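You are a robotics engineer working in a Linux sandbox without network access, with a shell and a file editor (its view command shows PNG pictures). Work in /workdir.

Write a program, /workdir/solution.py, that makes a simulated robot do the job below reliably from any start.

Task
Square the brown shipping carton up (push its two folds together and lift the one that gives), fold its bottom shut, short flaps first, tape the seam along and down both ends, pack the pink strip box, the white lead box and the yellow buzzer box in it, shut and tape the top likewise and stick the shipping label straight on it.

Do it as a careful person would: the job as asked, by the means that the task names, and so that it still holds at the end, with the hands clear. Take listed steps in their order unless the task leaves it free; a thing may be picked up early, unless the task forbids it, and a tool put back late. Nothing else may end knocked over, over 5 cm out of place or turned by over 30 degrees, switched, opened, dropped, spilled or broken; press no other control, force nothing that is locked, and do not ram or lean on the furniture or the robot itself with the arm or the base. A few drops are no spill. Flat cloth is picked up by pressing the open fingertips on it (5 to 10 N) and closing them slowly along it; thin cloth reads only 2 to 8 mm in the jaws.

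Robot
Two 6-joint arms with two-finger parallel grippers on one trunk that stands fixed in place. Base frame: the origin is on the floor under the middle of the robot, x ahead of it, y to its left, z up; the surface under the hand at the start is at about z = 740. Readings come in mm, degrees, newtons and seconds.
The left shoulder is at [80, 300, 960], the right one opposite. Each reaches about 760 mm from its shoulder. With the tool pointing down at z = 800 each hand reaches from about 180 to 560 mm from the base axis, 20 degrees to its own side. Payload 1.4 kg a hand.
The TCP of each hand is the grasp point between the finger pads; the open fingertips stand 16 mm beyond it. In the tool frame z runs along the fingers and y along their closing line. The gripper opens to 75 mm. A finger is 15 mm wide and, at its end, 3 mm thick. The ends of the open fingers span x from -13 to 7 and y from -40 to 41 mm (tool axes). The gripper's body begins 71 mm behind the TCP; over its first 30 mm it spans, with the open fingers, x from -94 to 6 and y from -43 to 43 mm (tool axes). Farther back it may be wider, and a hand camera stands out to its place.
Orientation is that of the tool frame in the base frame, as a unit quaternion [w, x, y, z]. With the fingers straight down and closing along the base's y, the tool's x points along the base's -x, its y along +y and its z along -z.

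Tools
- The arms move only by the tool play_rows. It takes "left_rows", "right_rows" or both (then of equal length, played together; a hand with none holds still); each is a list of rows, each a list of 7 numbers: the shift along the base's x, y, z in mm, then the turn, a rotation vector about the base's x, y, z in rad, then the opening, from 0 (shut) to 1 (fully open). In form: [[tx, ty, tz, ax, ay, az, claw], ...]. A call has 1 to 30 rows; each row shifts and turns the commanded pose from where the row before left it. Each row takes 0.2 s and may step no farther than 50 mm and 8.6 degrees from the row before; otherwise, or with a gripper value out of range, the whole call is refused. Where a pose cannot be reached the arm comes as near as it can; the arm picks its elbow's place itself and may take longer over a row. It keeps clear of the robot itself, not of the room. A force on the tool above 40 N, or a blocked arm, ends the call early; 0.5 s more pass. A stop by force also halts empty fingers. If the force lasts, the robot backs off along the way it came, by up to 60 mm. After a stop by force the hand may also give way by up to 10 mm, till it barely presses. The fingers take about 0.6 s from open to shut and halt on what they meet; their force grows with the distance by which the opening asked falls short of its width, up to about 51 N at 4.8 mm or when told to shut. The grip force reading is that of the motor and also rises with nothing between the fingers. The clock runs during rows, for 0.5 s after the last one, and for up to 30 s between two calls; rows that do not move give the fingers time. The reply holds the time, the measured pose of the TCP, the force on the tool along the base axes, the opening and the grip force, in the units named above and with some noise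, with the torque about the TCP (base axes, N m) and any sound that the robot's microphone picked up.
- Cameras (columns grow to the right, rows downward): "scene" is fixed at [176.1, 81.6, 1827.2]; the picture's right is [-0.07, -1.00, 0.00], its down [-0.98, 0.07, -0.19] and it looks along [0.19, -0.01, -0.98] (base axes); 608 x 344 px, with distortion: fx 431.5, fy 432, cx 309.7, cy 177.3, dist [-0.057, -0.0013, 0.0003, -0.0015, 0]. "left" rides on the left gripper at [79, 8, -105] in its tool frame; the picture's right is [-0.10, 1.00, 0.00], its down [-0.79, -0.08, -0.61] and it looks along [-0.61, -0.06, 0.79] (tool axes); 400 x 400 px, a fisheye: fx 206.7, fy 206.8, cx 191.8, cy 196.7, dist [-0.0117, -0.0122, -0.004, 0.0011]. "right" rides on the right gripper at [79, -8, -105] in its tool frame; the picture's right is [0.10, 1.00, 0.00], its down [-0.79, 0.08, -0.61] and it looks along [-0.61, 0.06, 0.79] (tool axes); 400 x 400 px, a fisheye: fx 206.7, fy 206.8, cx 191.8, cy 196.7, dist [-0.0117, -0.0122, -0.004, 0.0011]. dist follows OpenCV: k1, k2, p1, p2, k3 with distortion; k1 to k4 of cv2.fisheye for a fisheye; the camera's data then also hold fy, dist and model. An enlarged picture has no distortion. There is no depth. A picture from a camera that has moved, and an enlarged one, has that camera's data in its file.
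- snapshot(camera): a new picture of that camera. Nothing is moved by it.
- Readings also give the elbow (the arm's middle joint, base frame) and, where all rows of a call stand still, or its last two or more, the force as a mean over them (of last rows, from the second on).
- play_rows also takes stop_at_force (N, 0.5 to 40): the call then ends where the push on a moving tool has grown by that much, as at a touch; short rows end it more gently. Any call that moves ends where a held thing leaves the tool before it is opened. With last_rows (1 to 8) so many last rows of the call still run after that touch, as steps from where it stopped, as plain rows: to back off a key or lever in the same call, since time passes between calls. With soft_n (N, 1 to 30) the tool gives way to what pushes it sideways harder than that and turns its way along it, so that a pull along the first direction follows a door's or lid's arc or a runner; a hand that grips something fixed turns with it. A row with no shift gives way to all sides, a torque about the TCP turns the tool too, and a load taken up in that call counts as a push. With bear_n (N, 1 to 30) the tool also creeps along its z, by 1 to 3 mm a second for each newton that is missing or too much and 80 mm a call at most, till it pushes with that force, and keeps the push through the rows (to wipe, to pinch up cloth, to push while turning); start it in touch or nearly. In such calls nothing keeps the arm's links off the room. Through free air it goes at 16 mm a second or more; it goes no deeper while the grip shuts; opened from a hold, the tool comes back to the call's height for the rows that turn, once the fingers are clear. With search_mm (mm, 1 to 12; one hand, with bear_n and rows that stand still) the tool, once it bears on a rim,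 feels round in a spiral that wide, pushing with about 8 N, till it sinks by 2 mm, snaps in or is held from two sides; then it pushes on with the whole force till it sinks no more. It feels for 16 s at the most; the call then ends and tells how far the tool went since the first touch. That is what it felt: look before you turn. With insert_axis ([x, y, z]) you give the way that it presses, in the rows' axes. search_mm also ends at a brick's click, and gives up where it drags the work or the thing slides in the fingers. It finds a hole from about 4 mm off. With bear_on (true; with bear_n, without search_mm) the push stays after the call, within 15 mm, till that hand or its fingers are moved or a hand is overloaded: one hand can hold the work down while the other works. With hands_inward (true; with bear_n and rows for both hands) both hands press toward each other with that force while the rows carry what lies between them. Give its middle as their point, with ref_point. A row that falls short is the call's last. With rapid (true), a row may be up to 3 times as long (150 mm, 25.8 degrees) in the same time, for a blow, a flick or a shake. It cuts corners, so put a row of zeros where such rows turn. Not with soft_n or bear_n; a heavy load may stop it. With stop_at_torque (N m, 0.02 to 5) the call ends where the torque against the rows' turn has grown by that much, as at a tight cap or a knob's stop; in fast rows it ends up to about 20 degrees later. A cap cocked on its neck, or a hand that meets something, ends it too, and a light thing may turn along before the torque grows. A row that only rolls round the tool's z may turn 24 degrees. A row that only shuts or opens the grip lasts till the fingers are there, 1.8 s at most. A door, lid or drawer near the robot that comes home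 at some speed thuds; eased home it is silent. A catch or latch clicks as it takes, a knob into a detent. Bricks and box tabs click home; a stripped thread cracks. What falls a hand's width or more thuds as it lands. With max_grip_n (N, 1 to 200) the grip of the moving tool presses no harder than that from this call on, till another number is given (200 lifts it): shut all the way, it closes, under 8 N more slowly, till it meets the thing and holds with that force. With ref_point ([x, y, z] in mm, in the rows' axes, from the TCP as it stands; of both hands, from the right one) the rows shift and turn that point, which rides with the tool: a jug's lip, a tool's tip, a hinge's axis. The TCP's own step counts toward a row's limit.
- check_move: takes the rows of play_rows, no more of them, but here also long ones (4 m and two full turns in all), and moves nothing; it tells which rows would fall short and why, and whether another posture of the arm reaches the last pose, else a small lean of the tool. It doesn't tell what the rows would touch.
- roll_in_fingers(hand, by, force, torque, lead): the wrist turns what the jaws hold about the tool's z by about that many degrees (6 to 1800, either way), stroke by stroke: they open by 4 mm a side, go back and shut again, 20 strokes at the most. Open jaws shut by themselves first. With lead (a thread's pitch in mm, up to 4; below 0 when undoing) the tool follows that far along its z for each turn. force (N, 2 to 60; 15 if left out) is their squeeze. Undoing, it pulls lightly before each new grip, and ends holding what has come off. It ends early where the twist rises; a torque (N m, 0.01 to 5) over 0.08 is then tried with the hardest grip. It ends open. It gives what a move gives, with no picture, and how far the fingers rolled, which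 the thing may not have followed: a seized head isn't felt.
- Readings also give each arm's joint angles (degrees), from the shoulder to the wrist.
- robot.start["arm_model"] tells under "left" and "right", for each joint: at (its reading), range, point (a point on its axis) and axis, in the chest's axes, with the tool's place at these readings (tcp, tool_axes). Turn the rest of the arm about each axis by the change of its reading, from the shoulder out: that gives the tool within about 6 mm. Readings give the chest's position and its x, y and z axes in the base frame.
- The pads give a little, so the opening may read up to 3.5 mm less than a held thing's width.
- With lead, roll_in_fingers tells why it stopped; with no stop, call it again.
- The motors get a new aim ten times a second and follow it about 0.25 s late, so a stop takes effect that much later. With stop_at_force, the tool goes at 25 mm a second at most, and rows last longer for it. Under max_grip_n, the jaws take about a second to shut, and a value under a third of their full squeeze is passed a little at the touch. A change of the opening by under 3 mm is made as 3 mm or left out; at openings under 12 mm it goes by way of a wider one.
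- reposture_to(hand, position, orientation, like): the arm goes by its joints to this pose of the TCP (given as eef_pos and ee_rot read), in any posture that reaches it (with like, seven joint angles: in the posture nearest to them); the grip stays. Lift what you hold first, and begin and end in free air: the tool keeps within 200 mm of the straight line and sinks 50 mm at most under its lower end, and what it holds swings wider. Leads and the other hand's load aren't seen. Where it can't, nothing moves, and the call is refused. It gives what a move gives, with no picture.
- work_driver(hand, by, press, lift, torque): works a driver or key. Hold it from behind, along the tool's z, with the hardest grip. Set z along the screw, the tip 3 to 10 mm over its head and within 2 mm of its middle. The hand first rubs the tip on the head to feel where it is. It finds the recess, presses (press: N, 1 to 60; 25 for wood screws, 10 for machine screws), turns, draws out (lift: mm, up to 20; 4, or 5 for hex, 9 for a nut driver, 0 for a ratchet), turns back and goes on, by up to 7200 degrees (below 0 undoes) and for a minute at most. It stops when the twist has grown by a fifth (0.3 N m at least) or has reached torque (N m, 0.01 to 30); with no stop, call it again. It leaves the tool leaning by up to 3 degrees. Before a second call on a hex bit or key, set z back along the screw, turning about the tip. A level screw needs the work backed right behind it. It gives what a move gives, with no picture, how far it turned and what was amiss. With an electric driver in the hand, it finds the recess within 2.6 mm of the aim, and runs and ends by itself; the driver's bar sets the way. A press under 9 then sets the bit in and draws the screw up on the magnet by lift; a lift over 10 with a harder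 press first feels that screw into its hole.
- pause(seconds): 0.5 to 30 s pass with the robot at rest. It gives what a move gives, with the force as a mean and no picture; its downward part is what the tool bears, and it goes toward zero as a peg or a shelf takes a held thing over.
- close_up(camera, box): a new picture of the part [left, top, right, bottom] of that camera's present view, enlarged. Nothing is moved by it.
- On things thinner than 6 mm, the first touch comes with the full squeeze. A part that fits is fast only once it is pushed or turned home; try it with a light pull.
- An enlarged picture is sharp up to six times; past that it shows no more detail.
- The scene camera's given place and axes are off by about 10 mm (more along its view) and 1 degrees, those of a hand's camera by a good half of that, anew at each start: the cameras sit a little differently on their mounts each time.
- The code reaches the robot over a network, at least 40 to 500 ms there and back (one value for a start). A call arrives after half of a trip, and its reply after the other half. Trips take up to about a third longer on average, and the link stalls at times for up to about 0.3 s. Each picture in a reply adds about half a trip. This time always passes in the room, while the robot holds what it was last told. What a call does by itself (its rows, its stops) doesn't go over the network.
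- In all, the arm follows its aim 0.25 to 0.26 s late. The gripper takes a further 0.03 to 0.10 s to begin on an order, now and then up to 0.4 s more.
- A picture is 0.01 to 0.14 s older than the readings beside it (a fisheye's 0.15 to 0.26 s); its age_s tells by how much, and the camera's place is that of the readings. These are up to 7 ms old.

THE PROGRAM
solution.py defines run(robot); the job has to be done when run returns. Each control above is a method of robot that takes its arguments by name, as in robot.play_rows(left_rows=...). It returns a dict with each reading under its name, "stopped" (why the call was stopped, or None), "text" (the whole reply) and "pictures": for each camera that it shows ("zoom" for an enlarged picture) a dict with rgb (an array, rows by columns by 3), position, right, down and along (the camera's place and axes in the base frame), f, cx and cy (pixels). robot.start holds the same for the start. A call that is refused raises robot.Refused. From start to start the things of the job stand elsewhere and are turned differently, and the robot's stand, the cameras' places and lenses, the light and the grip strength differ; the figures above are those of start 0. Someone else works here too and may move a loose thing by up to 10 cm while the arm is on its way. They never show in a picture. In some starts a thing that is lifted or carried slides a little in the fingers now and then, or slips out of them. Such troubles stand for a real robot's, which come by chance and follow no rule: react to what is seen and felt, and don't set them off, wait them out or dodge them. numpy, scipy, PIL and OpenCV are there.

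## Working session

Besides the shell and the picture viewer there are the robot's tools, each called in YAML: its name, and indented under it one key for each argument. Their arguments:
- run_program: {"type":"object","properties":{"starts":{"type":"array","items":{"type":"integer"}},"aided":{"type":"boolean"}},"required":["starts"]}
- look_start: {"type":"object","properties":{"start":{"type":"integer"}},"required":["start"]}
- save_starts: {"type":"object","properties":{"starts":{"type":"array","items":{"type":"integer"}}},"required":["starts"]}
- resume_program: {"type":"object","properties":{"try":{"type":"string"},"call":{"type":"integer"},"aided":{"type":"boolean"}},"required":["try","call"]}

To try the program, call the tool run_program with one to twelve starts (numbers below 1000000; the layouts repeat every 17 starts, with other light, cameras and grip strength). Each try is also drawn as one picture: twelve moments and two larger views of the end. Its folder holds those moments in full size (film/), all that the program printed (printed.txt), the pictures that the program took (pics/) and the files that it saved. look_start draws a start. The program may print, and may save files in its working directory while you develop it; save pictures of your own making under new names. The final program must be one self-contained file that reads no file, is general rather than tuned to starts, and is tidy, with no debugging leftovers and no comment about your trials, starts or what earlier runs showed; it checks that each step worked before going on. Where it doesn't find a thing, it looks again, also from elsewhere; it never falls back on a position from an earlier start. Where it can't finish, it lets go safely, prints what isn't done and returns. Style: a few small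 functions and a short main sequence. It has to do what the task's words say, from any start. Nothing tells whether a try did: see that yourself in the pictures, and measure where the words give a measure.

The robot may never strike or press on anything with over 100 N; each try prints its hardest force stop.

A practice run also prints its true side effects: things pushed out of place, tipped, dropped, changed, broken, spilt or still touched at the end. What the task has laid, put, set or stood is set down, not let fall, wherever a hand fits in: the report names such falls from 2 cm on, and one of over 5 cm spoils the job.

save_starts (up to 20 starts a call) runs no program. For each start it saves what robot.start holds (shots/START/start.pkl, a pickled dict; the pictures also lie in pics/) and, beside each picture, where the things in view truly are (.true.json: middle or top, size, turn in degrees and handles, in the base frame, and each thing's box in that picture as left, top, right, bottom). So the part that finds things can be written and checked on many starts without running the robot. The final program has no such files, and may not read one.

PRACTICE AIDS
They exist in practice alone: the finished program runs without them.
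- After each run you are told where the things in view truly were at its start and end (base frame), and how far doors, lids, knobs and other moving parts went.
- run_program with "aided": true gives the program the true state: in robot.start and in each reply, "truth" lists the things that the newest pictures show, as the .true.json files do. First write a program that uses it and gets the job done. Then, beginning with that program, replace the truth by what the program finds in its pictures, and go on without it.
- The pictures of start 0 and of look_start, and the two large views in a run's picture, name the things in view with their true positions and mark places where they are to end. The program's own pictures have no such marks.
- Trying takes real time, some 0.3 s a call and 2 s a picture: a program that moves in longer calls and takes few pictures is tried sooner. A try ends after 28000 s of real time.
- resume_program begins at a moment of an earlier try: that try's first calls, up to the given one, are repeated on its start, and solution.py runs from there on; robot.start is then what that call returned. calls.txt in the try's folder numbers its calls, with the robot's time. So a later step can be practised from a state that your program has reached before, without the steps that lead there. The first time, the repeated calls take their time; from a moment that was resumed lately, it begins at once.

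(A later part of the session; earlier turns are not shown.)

```bash
cd /workdir && cat fin/rig.py && cat fin/world.py
```

```text
from kin import *
from cam import *
from plan import *

JOINT_LAG = vec(0.3, 1.0, 0.9, 0.7, 0.9, 0.6)
JOINT_GIVE = vec(0.06, 0.085, 0.06, 0.42, 0.65, 0.5)
JOINT_SPRING = np.radians(vec(80, 80, 80, 10, 10, 10))
MOST_TRIM = vec(3.5, 3.5, 3.5, 14, 14, 8)
TIP = vec(-3, 0, 16)


class Failed(Exception):
    """A step of the job did not work."""


def check(fine, what):
    if not fine:
        raise Failed(what)


def weight_torques(hand, q):
    """Rough torque (N m) of the arm's own weight about each joint."""
    T, points, directions = chain(hand, q)
    masses = vec(1.3, 0.9, 0.45, 0.35, 0.55, 0.1)
    places = np.vstack([(points[1:4] + points[2:5]) / 2, apply(T, [(-44, 0, -150), (-44, 0, -90), (70, 0, -110)])])
    first = [0, 0, 1, 2, 3, 4]
    moments = np.array([masses[k:] @ (places[k:] - points[j]) for j, k in enumerate(first)])
    return 0.00981 * (moments[:, 0] * directions[:, 1] - moments[:, 1] * directions[:, 0])


class Arm:
    """One arm: its calibration, its aim, the push it keeps up and what was last commanded."""

    def __init__(self, hand, reply):
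        self.hand = hand
        self.offset, self.mount = np.zeros(6), np.eye(4)
        self.claw = min(1.0, reply[hand + '_grip_width'] / 75)
        self.least_width, self.adrift = 0.0, False
        self.carry(None)
        self.read(reply)
        self.rest_here(reply)

    def carry(self, name, grip=np.eye(4), spheres=(), weight=0.0, middle=(0, 0, 0), point=None):
        """Note what the hand holds with this grip: spheres round it, its weight, its middle and its working point."""
        back = inv(grip)
        self.load, self.hold, self.held = name, grip, [(*apply(back, sphere[:3]), sphere[3]) for sphere in spheres]
        self.weight, self.weight_at, self.point = weight, apply(back, middle), TIP if point is None else apply(back, point)

    def rest_here(self, reply):
        """At the start and after a stop, the commanded pose is the measured one."""
        self.sent = read_pose(reply, self.hand)
        self.push, self.lead, self.trim = np.zeros(3), np.zeros(6), np.zeros(6)
        self.aim = self.at()

    def read(self, reply):
        self.q = read_joints(reply, self.hand)
        self.width, self.force = reply[self.hand + '_grip_width'], np.array(reply[self.hand + '_wrist_force'])

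    def error(self, q):
        return self.offset + JOINT_GIVE * weight_torques(self.hand, q)

    def strain(self):
        """Degrees by which the joints trail their command beyond friction."""
        trail = joints_for(self.hand, self.sent)[0] - self.q
        return trail - np.clip(trail, -JOINT_LAG, JOINT_LAG)

    def at(self):
        """Where the tool truly is."""
        return chain(self.hand, self.q + self.error(self.q) - JOINT_GIVE * JOINT_SPRING * self.strain())[0]

    def motor_joints(self, T):
        q = joints_for(self.hand, T)[0]
        return q - self.error(q)

    def margin(self, T):
        q, free = joints_for(self.hand, T)
        q = q - self.offset
        return min((q - JOINT_LOW).min(), (JOINT_HIGH - q).min()) + min(0.0, free + 2)

    def comfort(self, T):
        """Like margin, but it also shuns a nearly straight elbow, which is weak and ill calibrated."""
        return min(self.margin(T), (joints_for(self.hand, T)[0][2] - 34) / 2)

    def effort(self, q, push):
        """Extra joint angles that make the tool push with this force and bear its load."""
        T, points, directions = chain(self.hand, q)
        moments = np.cross(apply(T, self.point) - points, push) + np.cross(apply(T, self.weight_at) - points, self.weight * Z)
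        return (moments * directions).sum(1) / 1000 * (1 / JOINT_SPRING + JOINT_GIVE)

    def command(self, T, push):
        """The pose to command, led a little so that joint friction does not leave the tool behind."""
        q = self.motor_joints(T)
        self.lead = np.clip(self.lead + np.clip(4 * (q - self.motor_joints(self.aim)), -1.2, 1.2), -JOINT_LAG, JOINT_LAG)
        self.aim, self.push = T, push
        return self.pose_for(q + self.lead + self.trim + self.effort(q, push))

    def pose_for(self, q):
        return chain(self.hand, np.clip(q, JOINT_LOW + 0.7, JOINT_HIGH - 0.7))[0]

    def row(self, T):
        step = np.r_[T[:3, 3] - self.sent[:3, 3], rotvec(T[:3, :3] @ self.sent[:3, :3].T), self.claw]
        self.sent, self.least_width = T, 0.0 if self.claw else self.least_width
        return step.tolist()


class Rig:
    def __init__(self, robot):
        self.robot, self.reply = robot, robot.start
        self.arms = {hand: Arm(hand, robot.start) for hand in SIDE}
        self.blocks, self.things, self.scene_shift = {}, {}, np.eye(4)
        self.moved = self.corners_bent = False
        self.scene = self.edge = self.wall = self.carton = self.last_seen = self.gun_home = None

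    def take(self, reply):
        self.reply = reply
        for arm in self.arms.values():
            arm.read(reply)

    def send(self, commands, restarts=300, **options):
        """Play commanded poses, one a row; steps that are too long for a row are split. Tells whether nothing stopped them."""
        check(restarts, 'an arm cannot get any farther')
        fine = {h: [self.arms[h].sent] for h in commands}
        for goals in zip(*commands.values()):
            starts = [poses[-1] for poses in fine.values()]
            parts = int(max(max(gap(a, b) / vec(48, 8.3)) for a, b in zip(starts, goals))) + 1
            for poses, a, b in zip(fine.values(), starts, goals):
                poses += [blend(a, b, (k + 1) / parts) for k in range(parts)]
        for i in range(1, len(poses), 30):
            self.take(self.robot.play_rows(**{h + '_rows': [self.arms[h].row(T) for T in fine[h][i:i + 30]] for h in fine}, **options))
            stop, self.moved = self.reply['stopped'] or '', True
            short = re.findall(r'(left|right) hand out of reach.*?row (\d+).*?short by ([\d.]+)', self.reply['text'])
            slipped = [h for h, arm in self.arms.items() if arm.width < arm.least_width]
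            log('STOP', stop, short, slipped) if stop or short or slipped else 0  #D
            if 'left the tool' in stop and not slipped:
                row = min(i + int(re.search(r'row (\d+)', stop)[1]), len(poses) - 1)
                rest = {h: fine[h][row:] if h in fine else [arm.sent] * (len(poses) - row) for h, arm in self.arms.items()}
                for h, arm in self.arms.items():
                    arm.sent = read_pose(self.reply, h)
                return self.send(rest, restarts - 1, **options)
            for arm in self.arms.values() if stop else ():
                arm.rest_here(self.reply)
            check(not slipped, 'something slipped out of the fingers')
            if stop:
                return False
            if short:
                row = i + int(short[0][1])
                for h in fine:
                    self.arms[h].sent = fine[h][row - 1]
                for h, _, missing in short:
                    before, aim = fine[h][row - 2:row]
                    self.arms[h].sent, self.arms[h].adrift = blend(aim, before, min(1, float(missing) / max(1, gap(aim, before)[0]))), True
                return row < len(poses) and self.send({h: fine[h][row:] for h in fine}, restarts - 1, **options)
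        return True

    def anchor(self, hand):
        """After a row that fell short the commanded pose is not known; this sets it anew, in free air."""
        arm = self.arms[hand]
        x, y, z, w = Rotation.from_matrix(arm.sent[:3, :3]).as_quat()
        with suppress(self.robot.Refused):
            self.take(self.robot.reposture_to(hand=hand, position=arm.sent[:3, 3].tolist(), orientation=[w, x, y, z], like=list(self.reply[hand + '_joint angles'])))
            arm.adrift = False
        log('ANCHOR', hand, arm.adrift, joints_for(hand, arm.sent)[0] - arm.q, self.reply['text'][:200])  #D

    def move(self, paths, claw=None, push=None, speed=100.0, spin=25.0, rest=0, **options):
        """Both hands pass their poses together, at mm and degrees a second at most, and build up a push."""
        size = max(len(p) if isinstance(p, list) else 1 for p in paths.values())

        def spread(first, values):
            values = [first] + (values if isinstance(values, list) else [values])
            return values + values[-1:] * (size + 1 - len(values))
        pushes = {h: spread(self.arms[h].push, (push or {}).get(h, self.arms[h].push)) for h in paths}
        paths = {h: spread(self.arms[h].aim, p) for h, p in paths.items()}
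        seconds = [max(max(*(gap(paths[h][k], paths[h][k + 1]) / vec(speed, spin)),
                           np.linalg.norm(pushes[h][k + 1] - pushes[h][k]) / 20, 1e-4) for h in paths) for k in range(size)]
        clock = np.r_[0, np.cumsum(seconds)]
        marks = np.interp(np.linspace(0, clock[-1], int(np.ceil(clock[-1] / 0.2)) + 1)[1:], clock, np.arange(size + 1))
        marks = [(min(int(m), size - 1), m - min(int(m), size - 1)) for m in list(marks) + [size] * rest]
        commands = {}
        for h, p in paths.items():
            arm, f = self.arms[h], pushes[h]
            arm.claw = (claw or {}).get(h, arm.claw)
            poses = [blend(p[k], p[k + 1], s) for k, s in marks]
            worst = min(poses, key=arm.margin)
            log('UNREACHABLE', h, worst[:3, 3], joints_for(h, worst)) if arm.margin(worst) < 0 else 0  #D
            check(arm.margin(worst) > min(0, arm.margin(arm.aim)) - 9, 'the %s hand cannot reach its place' % h)
            commands[h] = [arm.command(T, f[k] + s * (f[k + 1] - f[k])) for T, (k, s) in zip(poses, marks)]
        return self.send(commands, **options)

    def room(self, hand, skip=()):
        """A function that tells how far spheres of this arm keep from everything known."""
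        other = self.arms['left' if hand == 'right' else 'right']
        others = whole_arm(other.hand, other.aim, other.width, other.held)
        blocks = FIXED + [b for name, b in self.blocks.items() if name not in skip]
        return lambda spheres: clearance(spheres, blocks, others)

    def travel(self, hand, goal, claw=None, speed=170, spin=35):
        """A planned move through free air."""
        arm = self.arms[hand]
        width = max(arm.width, 75 * (claw or 0))
        way, free = plan_path(joints_for(hand, arm.aim)[0], joints_for(hand, goal)[0], lambda q: balls(hand, q, width, arm.held), self.room(hand))
        log('TIGHT', hand, free, goal[:3, 3]) if free < 0 else 0  #D
        if self.move({hand: [chain(hand, q)[0] for q in way]}, None if claw is None else {hand: claw}, speed=speed, spin=spin) and arm.adrift:
            self.anchor(hand)

    def settle(self, *hands, within=2.0, tries=3):
        """Small corrections in free air until the tools are at their aims."""
        for _ in range(tries):
            commands = {}
            for h in hands:
                arm = self.arms[h]
                if np.linalg.norm(apply(arm.at(), arm.point) - apply(arm.aim, arm.point)) > within:
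                    goal = arm.motor_joints(arm.aim)
                    held = arm.trim + arm.effort(goal, arm.push)
                    miss, pull = goal - arm.q, joints_for(h, arm.sent)[0] - held - arm.q
                    way = np.sign(miss)
                    lead = way * np.clip(way * pull, 0.7 * JOINT_LAG, 3 * JOINT_LAG)
                    arm.lead = np.where(np.abs(miss) > 0.15, lead, pull - miss)
                    commands[h] = [arm.pose_for(goal + arm.lead + held)]
            if not commands:
                break
            self.send(commands)

    def firm(self, paths, push=None, bearing=None, limit=1.0, **options):
        """Like move, but after each pose the command is led by what the tools lag, except along a bearing direction."""
        for goals in zip(*paths.values()):
            if not self.move(dict(zip(paths, goals)), push=push, **options):
                return False
            for h in paths:
                arm, free = self.arms[h], (bearing or {}).get(h, np.zeros(3))
                off = apply(arm.at(), arm.point) - apply(arm.aim, arm.point)
                miss = arm.motor_joints(shifted(arm.aim, free * (free @ off))) - arm.q
                arm.trim = np.clip(arm.trim + 0.8 * (miss - np.clip(miss, -0.3, 0.3)), -limit * MOST_TRIM, limit * MOST_TRIM)
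        return True

    def relax(self, *hands):
        for h in hands:
            self.arms[h].trim = np.zeros(6)

    def grip(self, claw, **options):
        for h, opening in claw.items():
            self.arms[h].claw = opening
        return self.send({h: [self.arms[h].sent] for h in claw}, **options)

    def look(self, camera, box=None):
        """A picture, taken at rest, with the camera's corrected pose."""
        if self.moved and camera in self.arms:
            self.take(self.robot.pause(seconds=0.5))
            self.moved = False
        if box is None:
            reply = self.robot.snapshot(camera=camera)
        else:
            reply = self.robot.close_up(camera=camera, box=[int(b) for b in box])
        view = View(reply['pictures'][camera if box is None else 'zoom'])
        view.camera, view.given = camera, view.T
        view.arms = {h: copy.copy(arm) for h, arm in self.arms.items()}
        view.truth, view.time = reply.get('truth'), self.reply['time']  #D
        self.correct(view)
        return view

    def correct(self, view):
        if view.camera in view.arms:
            arm = view.arms[view.camera]
            view.T = arm.at() @ inv(chain(arm.hand, arm.q)[0]) @ view.given @ arm.mount
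        else:
            view.T = self.scene_shift @ view.given
from hands import *
from cal import *
from track import *

PARK = (12, -18, 105, 65, 0, 0)
LOOKS = [(15, 12, 163, -62, -64, -85), (-61, 25, 145, -74, 38, -85), (-25, 51, 45, 62, -22, -107), (-64, 22, 72, 76, 36, -89),
         (-36, 17, 99, 49, -1, -27), (-14, 16, 100, 39, 0, 0), (-61, 54, 58, 75, 41, -16), (-28, 39, 46, 72, 8, 88),
         (-58, 26, 69, 77, 10, 103), (-64, -2, 160, -52, 44, 72), (5, 15, 158, -73, -58, 92), (21, -15, 135, 29, -60, 107),
         (9, -1, 120, 46, 1, 17)]
UNKNOWN_ROOM = {'things': (pose((0, 0, TABLE)), (2000, 2000, 78)), 'wall': (pose((0, 990, 1000)), (2000, 500, 1000)),
                'leaflet': (pose((510, 0, TABLE), turn(Y, 30)) @ pose((200, 0, 150)), (200, 420, 170))}
BULK = {'flat': ((0, 0, 0), FLAT), 'gun': ((0, 0, 0), vec(307, 125, 58)), 'label': ((13, 0, -38), vec(142, 118, 78)),
        **{name: ((0, 0, 0), size) for name, size in BOXES.items()}}
NONE = np.zeros(3)
FAIR_FIT = 0.06


def go_to_posture(rig, hand, q=PARK):
    side = SIDE[hand]
    rig.travel(hand, chain(hand, vec(*q) * (side, 1, 1, 1, side, side))[0], 1, speed=220, spin=40)


def close_up(rig, point, radius):
    """The scene camera's enlarged picture of a place, in a list that is empty if it does not see the place."""
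    middle, size = rig.scene.project(point), vec(*rig.scene.rgb.shape[1::-1])
    half = size / size[1] * radius * scale_at(rig.scene, point)
    low, high = (middle - half).clip(0, size), (middle + half).clip(0, size)
    return [rig.look('scene', np.r_[low, high])] if (high - low > half).all() else []


def glance(rig, point, radius=190):
    """Pictures of a place from all the cameras that face it, except those of hands that are bent by pressing."""
    views = close_up(rig, point, radius)
    for hand, arm in rig.arms.items():
        sight = apply(inv(arm.at()), point) - (79, 0, -105)
        if unit(sight) @ (-0.61, 0, 0.79) > 0.5 and np.linalg.norm(sight) < 560 and np.linalg.norm(arm.push) < 10 and not arm.adrift:
            views.append(rig.look(hand))
    return views


def look_round(rig, hands, postures=LOOKS):
    views = []
    for hand in hands:
        for q in postures:
            go_to_posture(rig, hand, q)
            views.append(rig.look(hand))
        go_to_posture(rig, hand)
    return views


def remember(rig, name, T):
    shift, size = BULK[name]
    rig.things[name], rig.blocks[name] = T, (T @ pose(shift), size / 2)
    return T


def free_hands(rig):
    return [hand for hand, arm in rig.arms.items() if not arm.held and not arm.push.any() and (arm.claw > 0 or arm.width < 1)]


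def bring_camera(rig, hand, point, facing=Z):
    """Bring a hand's camera to where it sees a place that faces this way."""
    def viewpoint(way):
        sight = slanted(*way[:2])
        R = axes(sight, x=turn(sight, way[2]) @ -Z) @ turn(Y, 18)
        return pose(point - way[3] * sight - R @ (79, 0, -105), R)
    ways = itertools.product(range(-180, 180, 20), (15, 35, 50, 62), (0, -40, 40, -80, 80), (230, 280, 340))
    way, value = choose(ways, lambda w: 25 * (1 + slanted(*w[:2]) @ facing) + 0.02 * w[3], lambda w: ease(rig, hand, [viewpoint(w)], solid(rig), 75))
    log('camera', hand, way, '%.0f %.2f' % (value, -slanted(*way[:2]) @ facing))  #D
    if value > 0:
        rig.travel(hand, viewpoint(way), 1)


def searches(rig, near, radius):
    """Pictures for finding a thing, ever more thoroughly, each with the pose round which to search."""
    if near is not None:
        yield glance(rig, near[:3, 3], radius), near
        for hand in sorted(free_hands(rig), key=lambda hand: -SIDE[hand] * near[1, 3])[:1]:
            bring_camera(rig, hand, near[:3, 3])
            yield glance(rig, near[:3, 3], radius + 110), near
    views = look_round(rig, free_hands(rig), LOOKS[2:9]) + [rig.look('scene')]
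    yield views, near
    yield views, None


def locate(rig, name):
    """Look at a thing again; if it is not where it was, look for it from elsewhere."""
    for views, near in searches(rig, rig.things.get(name), 200 if name in ('flat', 'gun') else 130):
        T = FINDERS[name](rig, views, near)
        noted(rig, name, views, T)  #D
        if T is not None:
            return remember(rig, name, T)
    raise Failed('cannot find the ' + name)


def survey(rig):
    """Look round with all cameras, calibrate the robot by what they see, and find the room and the things."""
    rig.blocks = dict(UNKNOWN_ROOM)
    for hand in SIDE:
        go_to_posture(rig, hand)
    rig.scene = rig.look('scene')
    views = [rig.scene]
    for place in ((740, 100, 880), (740, -100, 880), (390, 30, 745), (560, -380, 800), (450, 300, 770)):
        views += close_up(rig, vec(*place), 150)
    views += look_round(rig, SIDE)
    marks = calibrate(rig, [view for view in views if view.camera == 'scene' or np.abs(view.arms[view.camera].strain()).max() < 1.5])
    for arm in rig.arms.values():
        arm.aim = arm.at()
    rig.edge, rig.wall = find_table(views)
    rig.blocks = {'wall': (pose((0, rig.wall + 500, 1000)), (2000, 500, 1000)), 'leaflet': find_leaflet(marks)}
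    for name, find in FINDERS.items():
        T = find(rig, views, None)
        if T is not None:
            remember(rig, name, T)
    align(rig, views, dict(rig.things))  #D
    for name in FINDERS.keys() - rig.things.keys():
        locate(rig, name)
    rig.last_seen = flat_carton(rig.things.pop('flat'))
    note_carton(rig, rig.last_seen)
    del rig.blocks['flat']


def note_carton(rig, carton):
    rig.carton, rig.blocks['carton'] = carton, carton.block()
    return carton.S


def see_carton(rig, *loose, **angles):
    """Measure where the carton is, and those of its angles that may have changed."""
    guess = rig.carton.changed(**angles)
    note_carton(rig, guess)
    views = glance(rig, guess.block()[0][:3, 3])
    carton, fit = track(views, guess, loose)
    tracked(rig, views, guess, loose, carton, fit)  #D
    if fit <= FAIR_FIT and len(views) > 1:
        carton, fit = track(views[:1], guess, loose)
        tracked(rig, views[:1], guess, loose, carton, fit)  #D
        fit -= 0.2
    check(fit > FAIR_FIT, 'the carton is not as it should be')
    rig.last_seen = carton
    return note_carton(rig, carton)


def find_carton(rig):
    """Search for the carton, which may be as it was last seen, as it was meant to be, or flat."""
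    for views, near in searches(rig, rig.carton.block()[0], 260):
        flat = find_flat(rig, views, None) if near is None and rig.last_seen.lies() else None
        guesses = [rig.carton, rig.last_seen] if flat is None else [flat_carton(flat)]
        loose = [('walls',) if guess.lies() else FLAPS + ('walls',) * (guess.angles['other'] == 0) for guess in guesses]
        carton, fit = max((track(views, *way) for way in zip(guesses, loose)), key=lambda found: found[1])
        tracked(rig, views, guesses[0], loose[0], carton, fit)  #D
        if fit > 2 * FAIR_FIT:
            rig.last_seen = carton
            return note_carton(rig, carton)
    raise Failed('cannot find the carton')


def solid(rig, *skip):
    return FIXED + [block for name, block in rig.blocks.items() if name not in skip]


def ease(rig, hand, poses, blocks, width=30, held=()):
    """The least of the degrees that the joints keep from their ends and of the millimetres that the hand keeps from blocks."""
    least = np.inf
    for T in poses:
        least = min(least, rig.arms[hand].comfort(T))
        if least > -5:
            spheres = balls(hand, joints_for(hand, T)[0], width, held)
            least = min(least, clearance(spheres, blocks[1:]) + 6, clearance(spheres[4:], blocks[:1]) + 6)
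    return least


def choose(options, cost, worth, enough=10):
    """The option whose worth, counted up to what is enough, most exceeds its cost; and that worth."""
    best = (-np.inf, None, None)
    for option in sorted(options, key=cost):
        if enough - cost(option) <= best[0]:
            break
        value = min(enough, worth(option))
        best = max(best, (value - cost(option), option, value), key=lambda b: b[0])
    return best[1:]


def site(rig, usual, poses, swivels=(0,), further=lambda S, blocks: np.inf):
    """The place near the usual one at which a carton stands free and the hands best take their poses; and a test for places that will do."""
    blocks = solid(rig, 'carton', *BOXES)

    def worth(S):
        rim = np.vstack([a + (np.roll(a, 1, 0) - a) * s for a in Carton(S, **usual.angles).corners() for s in (0, 0.5)])
        room = min(clearance(np.c_[rim, np.zeros(len(rim))], blocks[1:]) - 4, rim[:, 0].mean() - rig.edge - 70, further(S, blocks))
        room = room if usual.lies() else min(room, rim[:, 0].min() - rig.edge + 38)
        return room if room < -15 else min(room, *(ease(rig, hand, own, blocks) for hand, own in poses(S).items()))
    changes = itertools.product(range(-80, 61, 10), range(-80, 61, 20), swivels)
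    change, value = choose(changes, lambda c: 0.05 * np.linalg.norm(vec(*c) * (1, 1, 2)), lambda c: worth(slid(usual.S, c)))
    log('site', change, 'worth %.0f' % value)  #D
    goal = slid(usual.S, change)
    return goal, lambda S: (gap(S, goal) < vec(9, 3)).all() or (gap(S, goal) < vec(32, 9)).all() and worth(S) > value - 6


def reach(rig, poses, claw, *loose):
    """Bring the hands to their poses near the carton; they follow if it turns out to have moved."""
    for _ in range(4):
        S = rig.carton.S
        for hand, T in poses(S).items():
            rig.travel(hand, T, claw[hand] if isinstance(claw, dict) else claw)
        rig.settle(*poses(S))
        if (gap(S, see_carton(rig, *loose)) < vec(14, 7)).all():
            return rig.carton.S
    raise Failed('the carton does not stay in place')


def reach_thing(rig, hand, name, hover, claw):
    """Bring a hand to its pose near a thing and look again; gives the thing's pose, or None if it has moved."""
    T = rig.things[name]
    rig.travel(hand, T @ hover, claw)
    rig.settle(hand)
    seen = locate(rig, name)
    if name in BOXES and seen[:3, 0] @ T[:3, 0] < 0:
        seen = remember(rig, name, slid(seen, (0, 0, 180)))
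    return seen if (gap(T, seen) < vec(14, 10)).all() else None


def lift(rig, *hands, by=45 * Z):
    """Take hands off their work; one that is far out leans as it rises, so that it stays within reach."""
    def raised(arm, lean):
        T = shifted(arm.aim, by)
        return about(T[:3, 3], np.cross(T[:3, 3] - arm_base(arm.hand), Z), lean * by[2]) @ T
    leans = {hand: choose((0, 0.07, 0.14, 0.2), lambda lean: 15 * lean, lambda lean: rig.arms[hand].comfort(raised(rig.arms[hand], lean)), 5)[0] for hand in hands}
    rig.relax(*hands)
    rig.move({hand: raised(rig.arms[hand], leans[hand]) for hand in hands}, push=dict.fromkeys(hands, NONE))


def arrived(rig, hand):
    """Whether a hand that went down got to its aim, rather than onto something."""
    arm = rig.arms[hand]
    off = arm.at()[:3, 3] - arm.aim[:3, 3]
    log('    arrived', off)  #D
    return off[2] < 7 and np.hypot(*off[:2]) < 9
```

```bash
cd /workdir && cat fin/fold.py && cat dry.py && cat dshow.sh
```

```text
from handle import *

BOTTOM_UP, UPRIGHT = TABLE + 178, TABLE + 103


def lip_hover(S):
    return lip_tool(S, 8, -28) @ pose((16, 0, -12))


def squaring_poses(S):
    carton = Carton(S, walls=2)
    folds, square = fold_tools(under(carton), 0, (10, 14)), carton.changed(walls=87).S @ pose(-50 * X)
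    return {'left': [folds['left'], lip_hover(square), lip_hover(square @ pose(-18 * X)), lip_tool(square, 22)], 'right': [folds['right'], shifted(folds['right'], -18 * X)]}


def pressing_tools(F, spots, up=0):
    """Both hands on their spots on the flat carton whose middle is F."""
    places = {hand: apply(F, spot + up * Z) for hand, spot in spots.items()}
    return {hand: natural(hand, p, np.interp(np.linalg.norm(p - arm_base(hand)), (480, 600), (5, 24))) for hand, p in places.items()}


def draw_flat(rig):
    """Press on the flat carton with both hands and draw it to where it can be squared up."""
    S, will_do = site(rig, flat_carton(seam_frame(400, -35, TABLE, 5)), squaring_poses, (0, 7, -7, 14))
    goal = S @ inv(FLAT_OPENING)
    for _ in range(6):
        T, rise = flat_middle(rig.carton), 150 * np.sin(np.radians(rig.carton.angles['walls']))
        if will_do(T @ FLAT_OPENING):
            return
        far, angle = gap(T, goal)
        step = blend(T, goal, min(1, 45 / max(angle, 1)))
        across = turn(Z, azimuth_of(step[:3, :3] @ T[0, :3]) / -2) @ Y
        outward = np.clip(295 - T[0, 3] + 95 * abs(across[0]), 0, 60)
        spots = {hand: apply(inv(T), T[:3, 3] + SIDE[hand] * 95 * across + outward * X) + 4.5 * Z for hand in SIDE}
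        reach(rig, lambda S: pressing_tools(flat_middle(rig.carton), spots, 50 + rise), 0, 'walls')
        T = flat_middle(rig.carton)
        rig.move(pressing_tools(T, spots, 10))
        rig.settle(*SIDE)
        rig.move(pressing_tools(T, spots), push=dict.fromkeys(SIDE, -6 * Z), speed=15)
        note_carton(rig, flat_carton(step))
        for s in np.r_[np.linspace(0.15, 1, 3 + int(far / 50)), 1]:
            goals = pressing_tools(pose(blend(T, step, s)[:3, 3], blend(T, step, s * s)[:3, :3]), spots)
            ahead = {hand: (apply(P, TIP) - apply(rig.arms[hand].at(), TIP)) * (1, 1, 0) for hand, P in goals.items()}
            pushes = {hand: 3.5 * way / max(8, np.linalg.norm(way)) - 6 * Z for hand, way in ahead.items()}
            rig.firm({hand: [P] for hand, P in goals.items()}, pushes, dict.fromkeys(SIDE, Z), speed=60)
        status(rig, 'drawn')  #D
        rig.relax(*SIDE)
        rig.move({hand: arm.at() for hand, arm in rig.arms.items()}, push=dict.fromkeys(SIDE, NONE))
        lift(rig, *SIDE, by=(50 + rise) * Z)
        see_carton(rig, 'walls')
    raise Failed('the flat carton could not be drawn into place')


def span(rig):
    return np.linalg.norm(np.subtract(*(apply(arm.at(), TIP) for arm in rig.arms.values())))


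def push_folds(rig, effort):
    """Stand a left finger behind one fold, push the other against it and lift that one as it gives."""
    start = rig.carton.angles['walls'] * (rig.carton.angles['walls'] > 6)
    reach(rig, lambda S: fold_tools(under(rig.carton), start, (12, 14), 50), {'left': 0, 'right': 0.16}, 'walls')
    F, u = under(rig.carton), rig.carton.S[:3, 0]

    def push_to(angle, force):
        rig.move(fold_tools(F, angle), push={'left': force * u - 5 * Z, 'right': -force * turn(F[:3, 1], -0.33 * angle) @ u}, speed=40)
    rig.move(fold_tools(F, start, (7, 11), 14), speed=70)
    rig.settle(*SIDE)
    rig.move(fold_tools(F, start, (6, 10), 1.5), push={'left': -4 * Z, 'right': -1.5 * Z * (start == 0)}, speed=10)
    F = shifted(F, u * (apply(inv(F) @ rig.arms['left'].at(), TIP)[0] + 115))
    rig.move(fold_tools(F, start, (0, -4)), push={'left': 3 * u - 5 * Z, 'right': -4 * u - Z}, speed=12)
    status(rig, 'touch')  #D
    flat = span(rig)
    for angle, force in ((1, effort), (7, effort), (12, effort - 2), (18, 13), (25, 10), (45, 7), (70, 5), (86, 4)):
        if angle > start:
            push_to(angle, force)
            log('    span', angle, '%.0f' % (flat - span(rig)))  #D
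        if angle == 45 and start == 0 and flat - span(rig) < 12:
            push_to(20, 3)
            push_to(4, 1)
            break
    status(rig, 'squared')  #D
    rig.move({'left': rig.arms['left'].aim, 'right': shifted(rig.arms['right'].aim, -3 * Z)}, push={'left': -2 * Z, 'right': -0.5 * u - 6 * Z})
    rig.move({'left': shifted(rig.arms['left'].aim, -45 * u)}, push={'left': -Z}, speed=50)
    status(rig, 'left off')  #D
    lift(rig, 'left', by=-15 * u + 70 * Z)
    see_carton(rig, 'walls', walls=86 if angle > 45 else 2)


def square_up(rig):
    """Square the lying carton; the right hand ends holding its walls upright."""
    for effort in (20, 24, 27, 27):
        draw_flat(rig)
        push_folds(rig, effort)
        if rig.carton.angles['walls'] > 70:
            return
        lift(rig, 'right', by=30 * rig.carton.S[:3, 0] + 50 * Z)
        see_carton(rig, 'walls')
    raise Failed('the carton did not square up')


def caught_flap(rig, hand):
    """Whether the shut jaws have the card between them; from then on its loss is noticed."""
    arm = rig.arms[hand]
    status(rig, 'flap', [hand])  #D
    arm.least_width = 1.0 * (arm.claw == 0 and 1.5 < arm.width < 6)
    return arm.least_width > 0


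def stand_up(rig, goal, along, leaving={}):
    """Take the lying carton by a place along its upper flap and stand it on the goal, while the other hand may leave it."""
    left = rig.arms['left']
    reach(rig, lambda S: {'left': lip_hover(far_wall_frame(rig.carton) @ pose(along * X))}, 0.8, *(['walls'] if leaving else []))
    check(rig.carton.angles['walls'] > 60, 'the carton has fallen flat again')
    S = far_wall_frame(rig.carton) @ pose(along * X)
    pivot = apply(S, (0, -79, -103 if rig.carton.angles['other'] else -178))

    def tilted(angle, off):
        edge = apply(S, (0, 77, 77))
        return shifted(lip_tool(S, off), apply(about(pivot, S[:3, 0], -angle), edge) - edge)
    rig.move({'left': [shifted(lip_tool(S, 10, 0), -12 * S[:3, 0]), lip_tool(S, 22)]}, speed=50)
    rig.settle('left')
    rig.move({'left': tilted(1, 11)}, {'left': 26 / 75}, speed=60)
    rig.move({'left': [tilted(8, 6), tilted(16, 2), tilted(24, 0)], **leaving}, {'left': 0}, dict.fromkeys(leaving, NONE), speed=160)
    check(caught_flap(rig, 'left'), 'the flap was not caught')
    note_carton(rig, by_far_wall(goal, **{**rig.carton.angles, **({'walls': 40} if leaving else {})}))
    if leaving:
        rig.move({'right': shifted(rig.arms['right'].aim, 90 * S[:3, 0] + 40 * S[:3, 2] - 20 * Z), 'left': shifted(left.aim, 25 * Z)})
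    first, last = left.aim, hang_tool(goal @ pose(along * X))
    rig.move({'left': [shifted(blend(first, last, s), (46 * np.sin(np.pi * s) + 24 * s) * Z) for s in np.linspace(0, 1, 7)[1:]]})
    rig.settle('left')
    rig.grip({'left': 0}, max_grip_n=3)
    rig.move({'left': last}, speed=25)
    rig.settle('left', tries=2)
    rig.grip({'left': 0}, max_grip_n=200)
    status(rig, 'stood', ['left'])  #D


def erect(rig):
    """Square the flat carton and stand it on its top flaps."""
    if rig.carton.lies():
        clear_site(rig)
        square_up(rig)
        goal = site(rig, Carton(seam_frame(385, -40, BOTTOM_UP)), lambda S: {'left': [hang_tool(S @ pose(-50 * X)), flap_tool(S, 69)], 'right': [end_tool(S, 'right', (70, 81, 97), 42)]})[0]
        holding, u = rig.arms['right'].aim, rig.carton.S[:3, 0]
        stand_up(rig, goal, -50, {'right': [shifted(holding, 30 * u + 40 * Z), shifted(holding, 70 * u + 50 * Z)]})
        see_carton(rig, 'walls')


def hand_over(rig):
    """The right hand takes the standing carton by its far flap, and the left one leaves it."""
    left, right = rig.arms['left'], rig.arms['right']
    reach(rig, lambda S: {'right': end_tool(far_wall_frame(rig.carton), 'right', (70, 81, 97), 42)}, 0.5, 'walls')
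    S = far_wall_frame(rig.carton)
    rig.move({'right': end_tool(S, 'right', (40, 81, 46), 42)}, speed=60)
    rig.settle('right')
    rig.move({'right': end_tool(S, 'right', (40, 77, 46), 42)}, {'right': 0}, rest=3)
    check(caught_flap(rig, 'right'), 'the carton was not handed over')
    if left.least_width:
        rig.grip({'left': 40 / 75})
        rig.move({'left': [shifted(left.aim, S[:3, :3] @ by) for by in ((-35, 0, 40), (-80, -15, 55), (-130, -40, 55))], 'right': right.aim}, push={'left': NONE, 'right': -2 * Z})
    see_carton(rig, 'walls')


def overbend(rig, angle):
    """Bend the corners of the held carton past square, so that they stay open."""
    S, walls = far_wall_frame(rig.carton), rig.carton.angles['walls']
    rig.travel('left', wall_tool(S, walls, 60, 40), 1)
    rig.move({'left': wall_tool(S, walls, 35), 'right': rig.arms['right'].aim}, push={'right': -2 * Z})
    rig.settle('left')
    rig.move({'left': [wall_tool(S, a) for a in np.linspace(walls, angle, 12)]}, push={'left': 3 * S[:3, 0]}, speed=60)
    rig.move({'left': end_tool(S, 'left', (185, -28, 10), 48)}, push={'left': NONE}, speed=70)
    note_carton(rig, by_far_wall(S, walls=88))
    rig.corners_bent = True


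def true_walls(rig):
    """Bend the held carton's walls on, or draw its far wall back, till they stand nearly square."""
    for angle in (122, 128, 132, 134):
        walls = rig.carton.angles['walls']
        if walls < 75 or not rig.corners_bent:
            overbend(rig, angle)
        elif walls > 93:
            square = rig.carton.changed(walls=86)
            by = (far_wall_frame(square) - far_wall_frame(rig.carton))[:3, 3]
            rig.move({'right': shifted(rig.arms['right'].aim, by)}, push={'right': NONE}, speed=30)
            rig.settle('right', tries=1)
            note_carton(rig, square)
        else:
            return
        see_carton(rig, 'walls')
    check(72 < rig.carton.angles['walls'] < 97, 'the carton does not stay square')


def fold_short_flaps(rig, *hands):
    """Each hand pushes the short flap at its end in and down into the opening; tells whether they stay there."""
    reach(rig, lambda S: {hand: shifted(short_tool(far_wall_frame(rig.carton), hand, 0), 12 * Z) for hand in hands}, 0, 'walls', *hands)
    S = far_wall_frame(rig.carton)
    way = {hand: [short_tool(S, hand, k) for k in range(7)] for hand in hands}
    push = {hand: [S[:3, :3] @ turn(Y, SIDE[hand] * a) @ (SIDE[hand] * f, 0, 0) for f, a in ((4, 0), (5, 10), (4, 35), (3, 65), (3, 90), (3, 105))] for hand in hands}
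    rig.move({hand: way[hand][0] for hand in hands})
    rig.settle(*hands)
    rig.move({hand: way[hand][1:4] for hand in hands}, push={hand: push[hand][:3] for hand in hands}, speed=22)
    short_by = max(-SIDE[hand] * apply(inv(S) @ rig.arms[hand].at(), TIP)[0] for hand in hands) - 70
    log('    short by %.0f' % short_by)  #D
    if short_by < 15:
        rig.move({hand: way[hand][4:] for hand in hands}, push={hand: push[hand][3:] for hand in hands}, speed=30)
        status(rig, 'short', hands)  #D
    away = ((75, 0, 25), (150, 10, 70)) if short_by < 15 else ((150, 30, 60),)
    rig.move({hand: [end_tool(S, hand, p, 42) for p in away] for hand in hands}, push=dict.fromkeys(hands, NONE), speed=70)
    if short_by < 15:
        note_carton(rig, Carton(S, **{**rig.carton.angles, 'walls': 90, **dict.fromkeys(hands, 62)}))
    see_carton(rig, 'walls', *hands)
    return min(rig.carton.angles[hand] for hand in hands) > 42


def take_far_flap(rig):
    """Take the far flap with the left hand, leaning it out a little unless it is folded already."""
    for _ in range(3):
        if rig.arms['left'].least_width:
            return
        angle = rig.carton.angles['far'] if rig.carton.angles['far'] > 18 else -2
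        S = reach(rig, lambda S: {'left': flap_tool(S, angle, 66, 140)}, 0.75, 'far')
        rig.move({'left': flap_tool(S, angle)}, speed=60)
        rig.settle('left')
        rig.grip({'left': 0})
        if not caught_flap(rig, 'left'):
            rig.move({'left': flap_tool(S, angle, 66, 140)}, {'left': 0.75})
    check(rig.arms['left'].least_width, 'the long flap was not caught')


def fold_bottom_short_flaps(rig):
    """One hand holds the carton by its far flap while the other folds the short flap at its end."""
    if rig.carton.angles['left'] < 42:
        hand_over(rig)
        check(any(true_walls(rig) or fold_short_flaps(rig, 'left') for _ in range(4)), 'a short flap did not fold')
    take_far_flap(rig)
    if rig.arms['right'].least_width:
        rig.grip({'right': 0.8})
        rig.move({'right': [end_tool(rig.carton.S, 'right', p[:3], 42, p[3]) for p in ((70, 77, 80, 5), (120, 68, 92, 12), (160, 45, 85, 15))]}, push={'right': NONE})
    for _ in range(3):
        if fold_short_flaps(rig, 'right'):
            return
        rig.move({'left': about(apply(rig.carton.S, (0, 77, 0)), rig.carton.S[:3, 0], -5) @ rig.arms['left'].aim}, push={'left': -3 * Z})
    raise Failed('a short flap did not fold')


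def fold_top_short_flaps(rig):
    check(any(fold_short_flaps(rig, *SIDE) for _ in range(2)), 'a short flap did not fold')


def long_flap_poses(S):
    return {'left': [flap_tool(S, 0, 70, 155), flap_tool(S, 69), flap_tool(S, 66, 62, 150)],
            'right': [bridge_tool(S, (-62, -43, 2)), near_tool(S, -14, 60)]}


def press_short_flaps(rig, S, lean, force):
    """Press both short flaps level, while the far flap leans out so that it does not pinch them; tells whether they went down."""
    rig.move({'right': bridge_tool(S, (-64, -43, 60)), 'left': flap_tool(S, lean)}, push={'right': NONE})
    rig.settle('right')
    rig.move({'right': bridge_tool(S, (-62, -43, 2))}, push={'right': -force * Z}, speed=40)
    status(rig, 'bridge', ['right'])  #D
    return rig.arms['right'].at()[2, 3] < rig.arms['right'].aim[2, 3] + 11


def fold_far_flap(rig):
    """Fold the far flap, which is in the left hand, while the right one keeps the short flaps down."""
    left, S = rig.arms['left'], rig.carton.S
    goal, will_do = site(rig, Carton(seam_frame(405, -55, S[2, 3]), **rig.carton.angles), long_flap_poses, (0, -5, -10))
    if not will_do(S):
        held = inv(S) @ left.aim
        note_carton(rig, Carton(goal, **rig.carton.angles))
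        rig.firm({'left': [blend(S, goal, s) @ held for s in (0.3, 0.6, 1, 1)]}, speed=60)
        rig.relax('left')
        S = see_carton(rig)
    if rig.carton.angles['far'] < 30:
        S = reach(rig, lambda S: {'right': bridge_tool(S, (20, -34, 100))}, 0)
        check(any(press_short_flaps(rig, S, *way) for way in ((-4, 4), (-11, 7), (-16, 10))), 'the short flaps do not go down')
        rig.move({'left': [flap_tool(S, angle) for angle in (14, 27, 40)]}, push={'left': NONE}, spin=14)
        rig.move({'right': [bridge_tool(S, (-50, -44, 40)), bridge_tool(S, (20, -44, 100))]}, push={'right': NONE})
    rig.move({'left': [flap_tool(S, angle) for angle in (52, 62, 69)]}, spin=14)
    status(rig, 'far', ['left'])  #D
    note_carton(rig, rig.carton.changed(far=68, left=89, right=89))


def push_near_flap(rig):
    """Push the near flap round its crease, as hard as it needs, while the left hand holds against it."""
    left, right = rig.arms['left'], rig.arms['right']
    S = reach(rig, lambda S: {'right': shifted(near_tool(S, -14, 60), 40 * Z)}, 1, 'far', 'near')
    check(rig.carton.angles['far'] > 45, 'the far long flap did not fold')
    rig.move({'right': near_tool(S, -14, 60)})
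    rig.settle('right')
    rig.move({'right': near_tool(S, 0, 60)}, speed=40)
    held, angle, force = inv(left.at()) @ S, 0, 6
    left.point = apply(held, (-20, 25, 19))
    for _ in range(14):
        across, down = force * np.cos(np.radians(angle)), force * np.sin(np.radians(angle)) + 1.5
        rig.move({'right': near_tool(S, angle + 8, 60), 'left': left.aim}, push={'right': across * S[:3, 1] - down * Z, 'left': (2 - across) * S[:3, 1]}, speed=40)
        tip = apply(inv(left.at() @ held) @ right.at(), TIP) + 39 * Y
        reached = np.degrees(np.arctan2(tip[1] + 5, tip[2]))
        log('    near', '%.0f %.0f' % (reached, force), tip)  #D
        angle, force = max(angle, reached), np.clip(force + 0.25 * (angle + 7 - reached), 4, 12)
        if angle > 52:
            break
    rig.move({'left': left.aim, 'right': near_tool(S, 62, 52)}, push={'left': NONE, 'right': 2 * S[:3, 1] - 8 * Z}, speed=40)
    left.point = TIP
    check(angle > 33, 'the near long flap did not fold')
    return see_carton(rig, 'far', near=65)


def long_flaps_beyond(rig, angle):
    return min(rig.carton.angles['near'], rig.carton.angles['far']) > angle


def fold_long_flaps(rig):
    """Fold the far flap over the short ones, push the near one after it and crease both."""
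    if not long_flaps_beyond(rig, 30):
        take_far_flap(rig)
        fold_far_flap(rig)
        S = push_near_flap(rig)
        rig.grip({'left': 16 / 75})
        rig.move({'left': [flap_tool(S, 68, 58, 112), flap_tool(S, 66, 62, 150)]}, speed=40)
        rig.move({'right': end_tool(S, 'right', (-10, 0, 3), 34)}, {'right': 40 / 75}, {'right': -14 * Z}, speed=30, rest=3)
        rig.move({'right': [end_tool(S, 'right', p, 34) for p in ((0, 0, 40), (40, 0, 85))]}, push={'right': NONE})
        see_carton(rig, 'far', 'near', near=46, far=46)
        check(all(30 < rig.carton.angles[flap] < 70 for flap in ('near', 'far')), 'the long flaps did not fold')


def slide_carton(rig, goal, will_do):
    """Take the standing carton between the open jaws by two opposite edges and slide it to the goal."""
    def corners(S, out=0, up=0):
        return {hand: shifted(corner_tool(S, hand, out, shy), up * Z) for hand in SIDE}

    def squeeze(S):
        return {hand: SIDE[hand] * 6 * S[:3, :3] @ unit((114, -79, 0)) for hand in SIDE}
    for _ in range(4):
        if will_do(rig.carton.S):
            return
        shy = choose((0, 0.5, 1), lambda s: 6 * s, lambda s: ease(rig, 'right', [corner_tool(S, 'right', 42, s) for S in (rig.carton.S, goal)], FIXED, 56))[0]
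        log('shy', shy)  #D
        S = reach(rig, lambda S: corners(S, 42, 15), 0.75)
        rig.move(corners(S, 16))
        rig.settle(*SIDE)
        rig.move(corners(S), push=squeeze(S), speed=30)
        way = [blend(S, goal, s) for s in np.linspace(0, 1, 7)[1:]]
        note_carton(rig, Carton(goal, **rig.carton.angles))
        rig.move({hand: [corners(G)[hand] for G in way] for hand in SIDE}, push={hand: [squeeze(G)[hand] for G in way] for hand in SIDE}, speed=60)
        rig.settle(*SIDE, within=3, tries=2)
        status(rig, 'slid')  #D
        rig.move({hand: [corners(goal, 16)[hand], corners(goal, 42, 15)[hand]] for hand in SIDE}, push=dict.fromkeys(SIDE, NONE), speed=60)
        see_carton(rig)
    check((gap(rig.carton.S, goal) < vec(35, 10)).all(), 'the carton could not be slid into place')
import os,sys
os.environ['MODS']='kin cam plan rig mask cal see things carton hands track world handle fold job'
os.environ['OMP_NUM_THREADS']='1'
exec(open('/workdir/L.py').read())
import traceback
np.set_printoptions(precision=0,suppress=True,linewidth=200)
LAY=pickle.load(open('layouts.pkl','rb'))
OUT=[]
def log(*a): OUT.append(' '.join(str(x) for x in a))
def status(*a,**k): pass
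def noted(*a): pass
def gunlog(*a): pass
def boxlog(*a): pass
def labellog(*a): pass
class Fake:
    Refused=KeyError
    def __init__(s):
        s.T={h:chain(h,vec(*PARK)*(SIDE[h],1,1,1,SIDE[h],SIDE[h]))[0] for h in SIDE}; s.w=dict.fromkeys(SIDE,75.); s.t=0; s.n=0; s.start=s.rep(); s.rig=None
    def rep(s):
        r={'stopped':None,'text':'','time':s.t}
        for h,T in s.T.items():
            q=joints_for(h,T)[0]; e=SIDE[h]; x,y,z,w=Rotation.from_matrix(T[:3,:3]).as_quat()
            r.update({h+'_eef_pos':T[:3,3],h+'_ee_rot':[w,x,y,z],h+'_grip_width':s.w[h],h+'_wrist_force':[0,0,0],h+'_joint angles':[-e*q[0],q[1],0,q[2],q[3],90+e*q[4],-e*q[5]]})
        return r
    def play_rows(s,left_rows=None,right_rows=None,**o):
        s.n+=1
        for h,rows in (('left',left_rows),('right',right_rows)):
            for r in rows or []:
                s.T[h]=pose(s.T[h][:3,3]+r[:3],cv2.Rodrigues(np.array(r[3:6]))[0]@s.T[h][:3,:3]); s.w[h]=75*r[6]
            if rows and s.w[h]==0:
                f=sys._getframe(); st=[]
                while f: st.append(f); f=f.f_back
                names=[f.f_code.co_name for f in st]
                if h=='right' and ('tape_seam' in names or 'shift_gun' in names): s.w[h]=20
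                elif h=='left' and ('pack' in names or 'clear_site' in names): s.w[h]=53
                else: s.w[h]=3
        s.t+=0.7+0.2*len(left_rows or right_rows); return s.rep()
    def pause(s,seconds): s.t+=seconds; return s.rep()
Rig.settle=lambda *a,**k:None
def arrived(*a): return True
def span(rig): rig.robot.sp=getattr(rig.robot,'sp',400)-20; return rig.robot.sp
Arm.effort=lambda s,q,p: np.zeros(6)
Arm.strain=lambda s: np.zeros(6)
def locate(rig,name): return remember(rig,name,rig.things[name])
def glance(*a): return []
def track(views,guess,loose): return guess,1
def tracked(*a): pass
def bare_lengths(*a): return [0]
def label_on(*a): return np.eye(4)
def covered(v,w,*a): return 0 if 'white' in w else 1
Rig.look=lambda *a:None
def keep(*a,**k): pass
DEV={'n':0}
def one(n):
    OUT.clear(); rig=Rig(Fake()); l=LAY[n]; tb=l['table']
    rig.edge=(tb[:3,3]-tb[:3,1]*tb[1,3])[0]; rig.wall=(tb[:3,3]+tb[:3,0]*(400-tb[0,3]))[1]
    rig.blocks={'wall':(pose((0,rig.wall+500,1000)),(2000,500,1000)),'leaflet':(l['foot']@pose((100,0,130)),vec(100,235,180))}
    for k in FINDERS: remember(rig,k,l[k])
    log('#### layout',n,'edge %.0f wall %.0f'%(rig.edge,rig.wall),'foot',l['foot'][:2,3])
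    note_carton(rig,flat_carton(rig.things.pop('flat'))); del rig.blocks['flat']
    for k,(step,_) in enumerate(STEPS):
        if k==0: continue
        t=time.process_time(); m=len(OUT)
        try: step(rig)
        except Failed as e: log('FAILED',e); k=-1
        except Exception: log(traceback.format_exc()[-700:]); k=-1
        if len(OUT)>m: OUT.insert(m,'= %s cpu %.0f t %.0f'%(step.__name__,time.process_time()-t,rig.robot.t))
        if k<0: break
    log('end t %.0f calls %d'%(rig.robot.t,rig.robot.n))
    o=[x for i,x in enumerate(OUT) if not(i and x[:12]==OUT[i-1][:12] and x[0] in 'UT')]
    print('\n'.join(o),flush=True)
if __name__=='__main__':
    for n in sys.argv[1:]: one(int(n))
grep -v "^    \|^camera" /tmp/all.txt | sed -E 's/UNREACHABLE (l|r)[a-z]+ \[[^]]*\] \(\(/UN\1/; s/  +/ /g; s/\.,//g; s/\), \((-?[0-9]+)\.[0-9]+\)\)/ \1/' | awk '/^####/{printf "\n%s:",$3;next} /^= /{st=$2;next} /^end t/{next} /^(parking|gun stand|label grip)/{if($NF>=7)next} /^site/{if($NF>=8 && st!="tape_seam")next} {printf " [%s] %s;",substr(st,1,6),$0}'; echo
```

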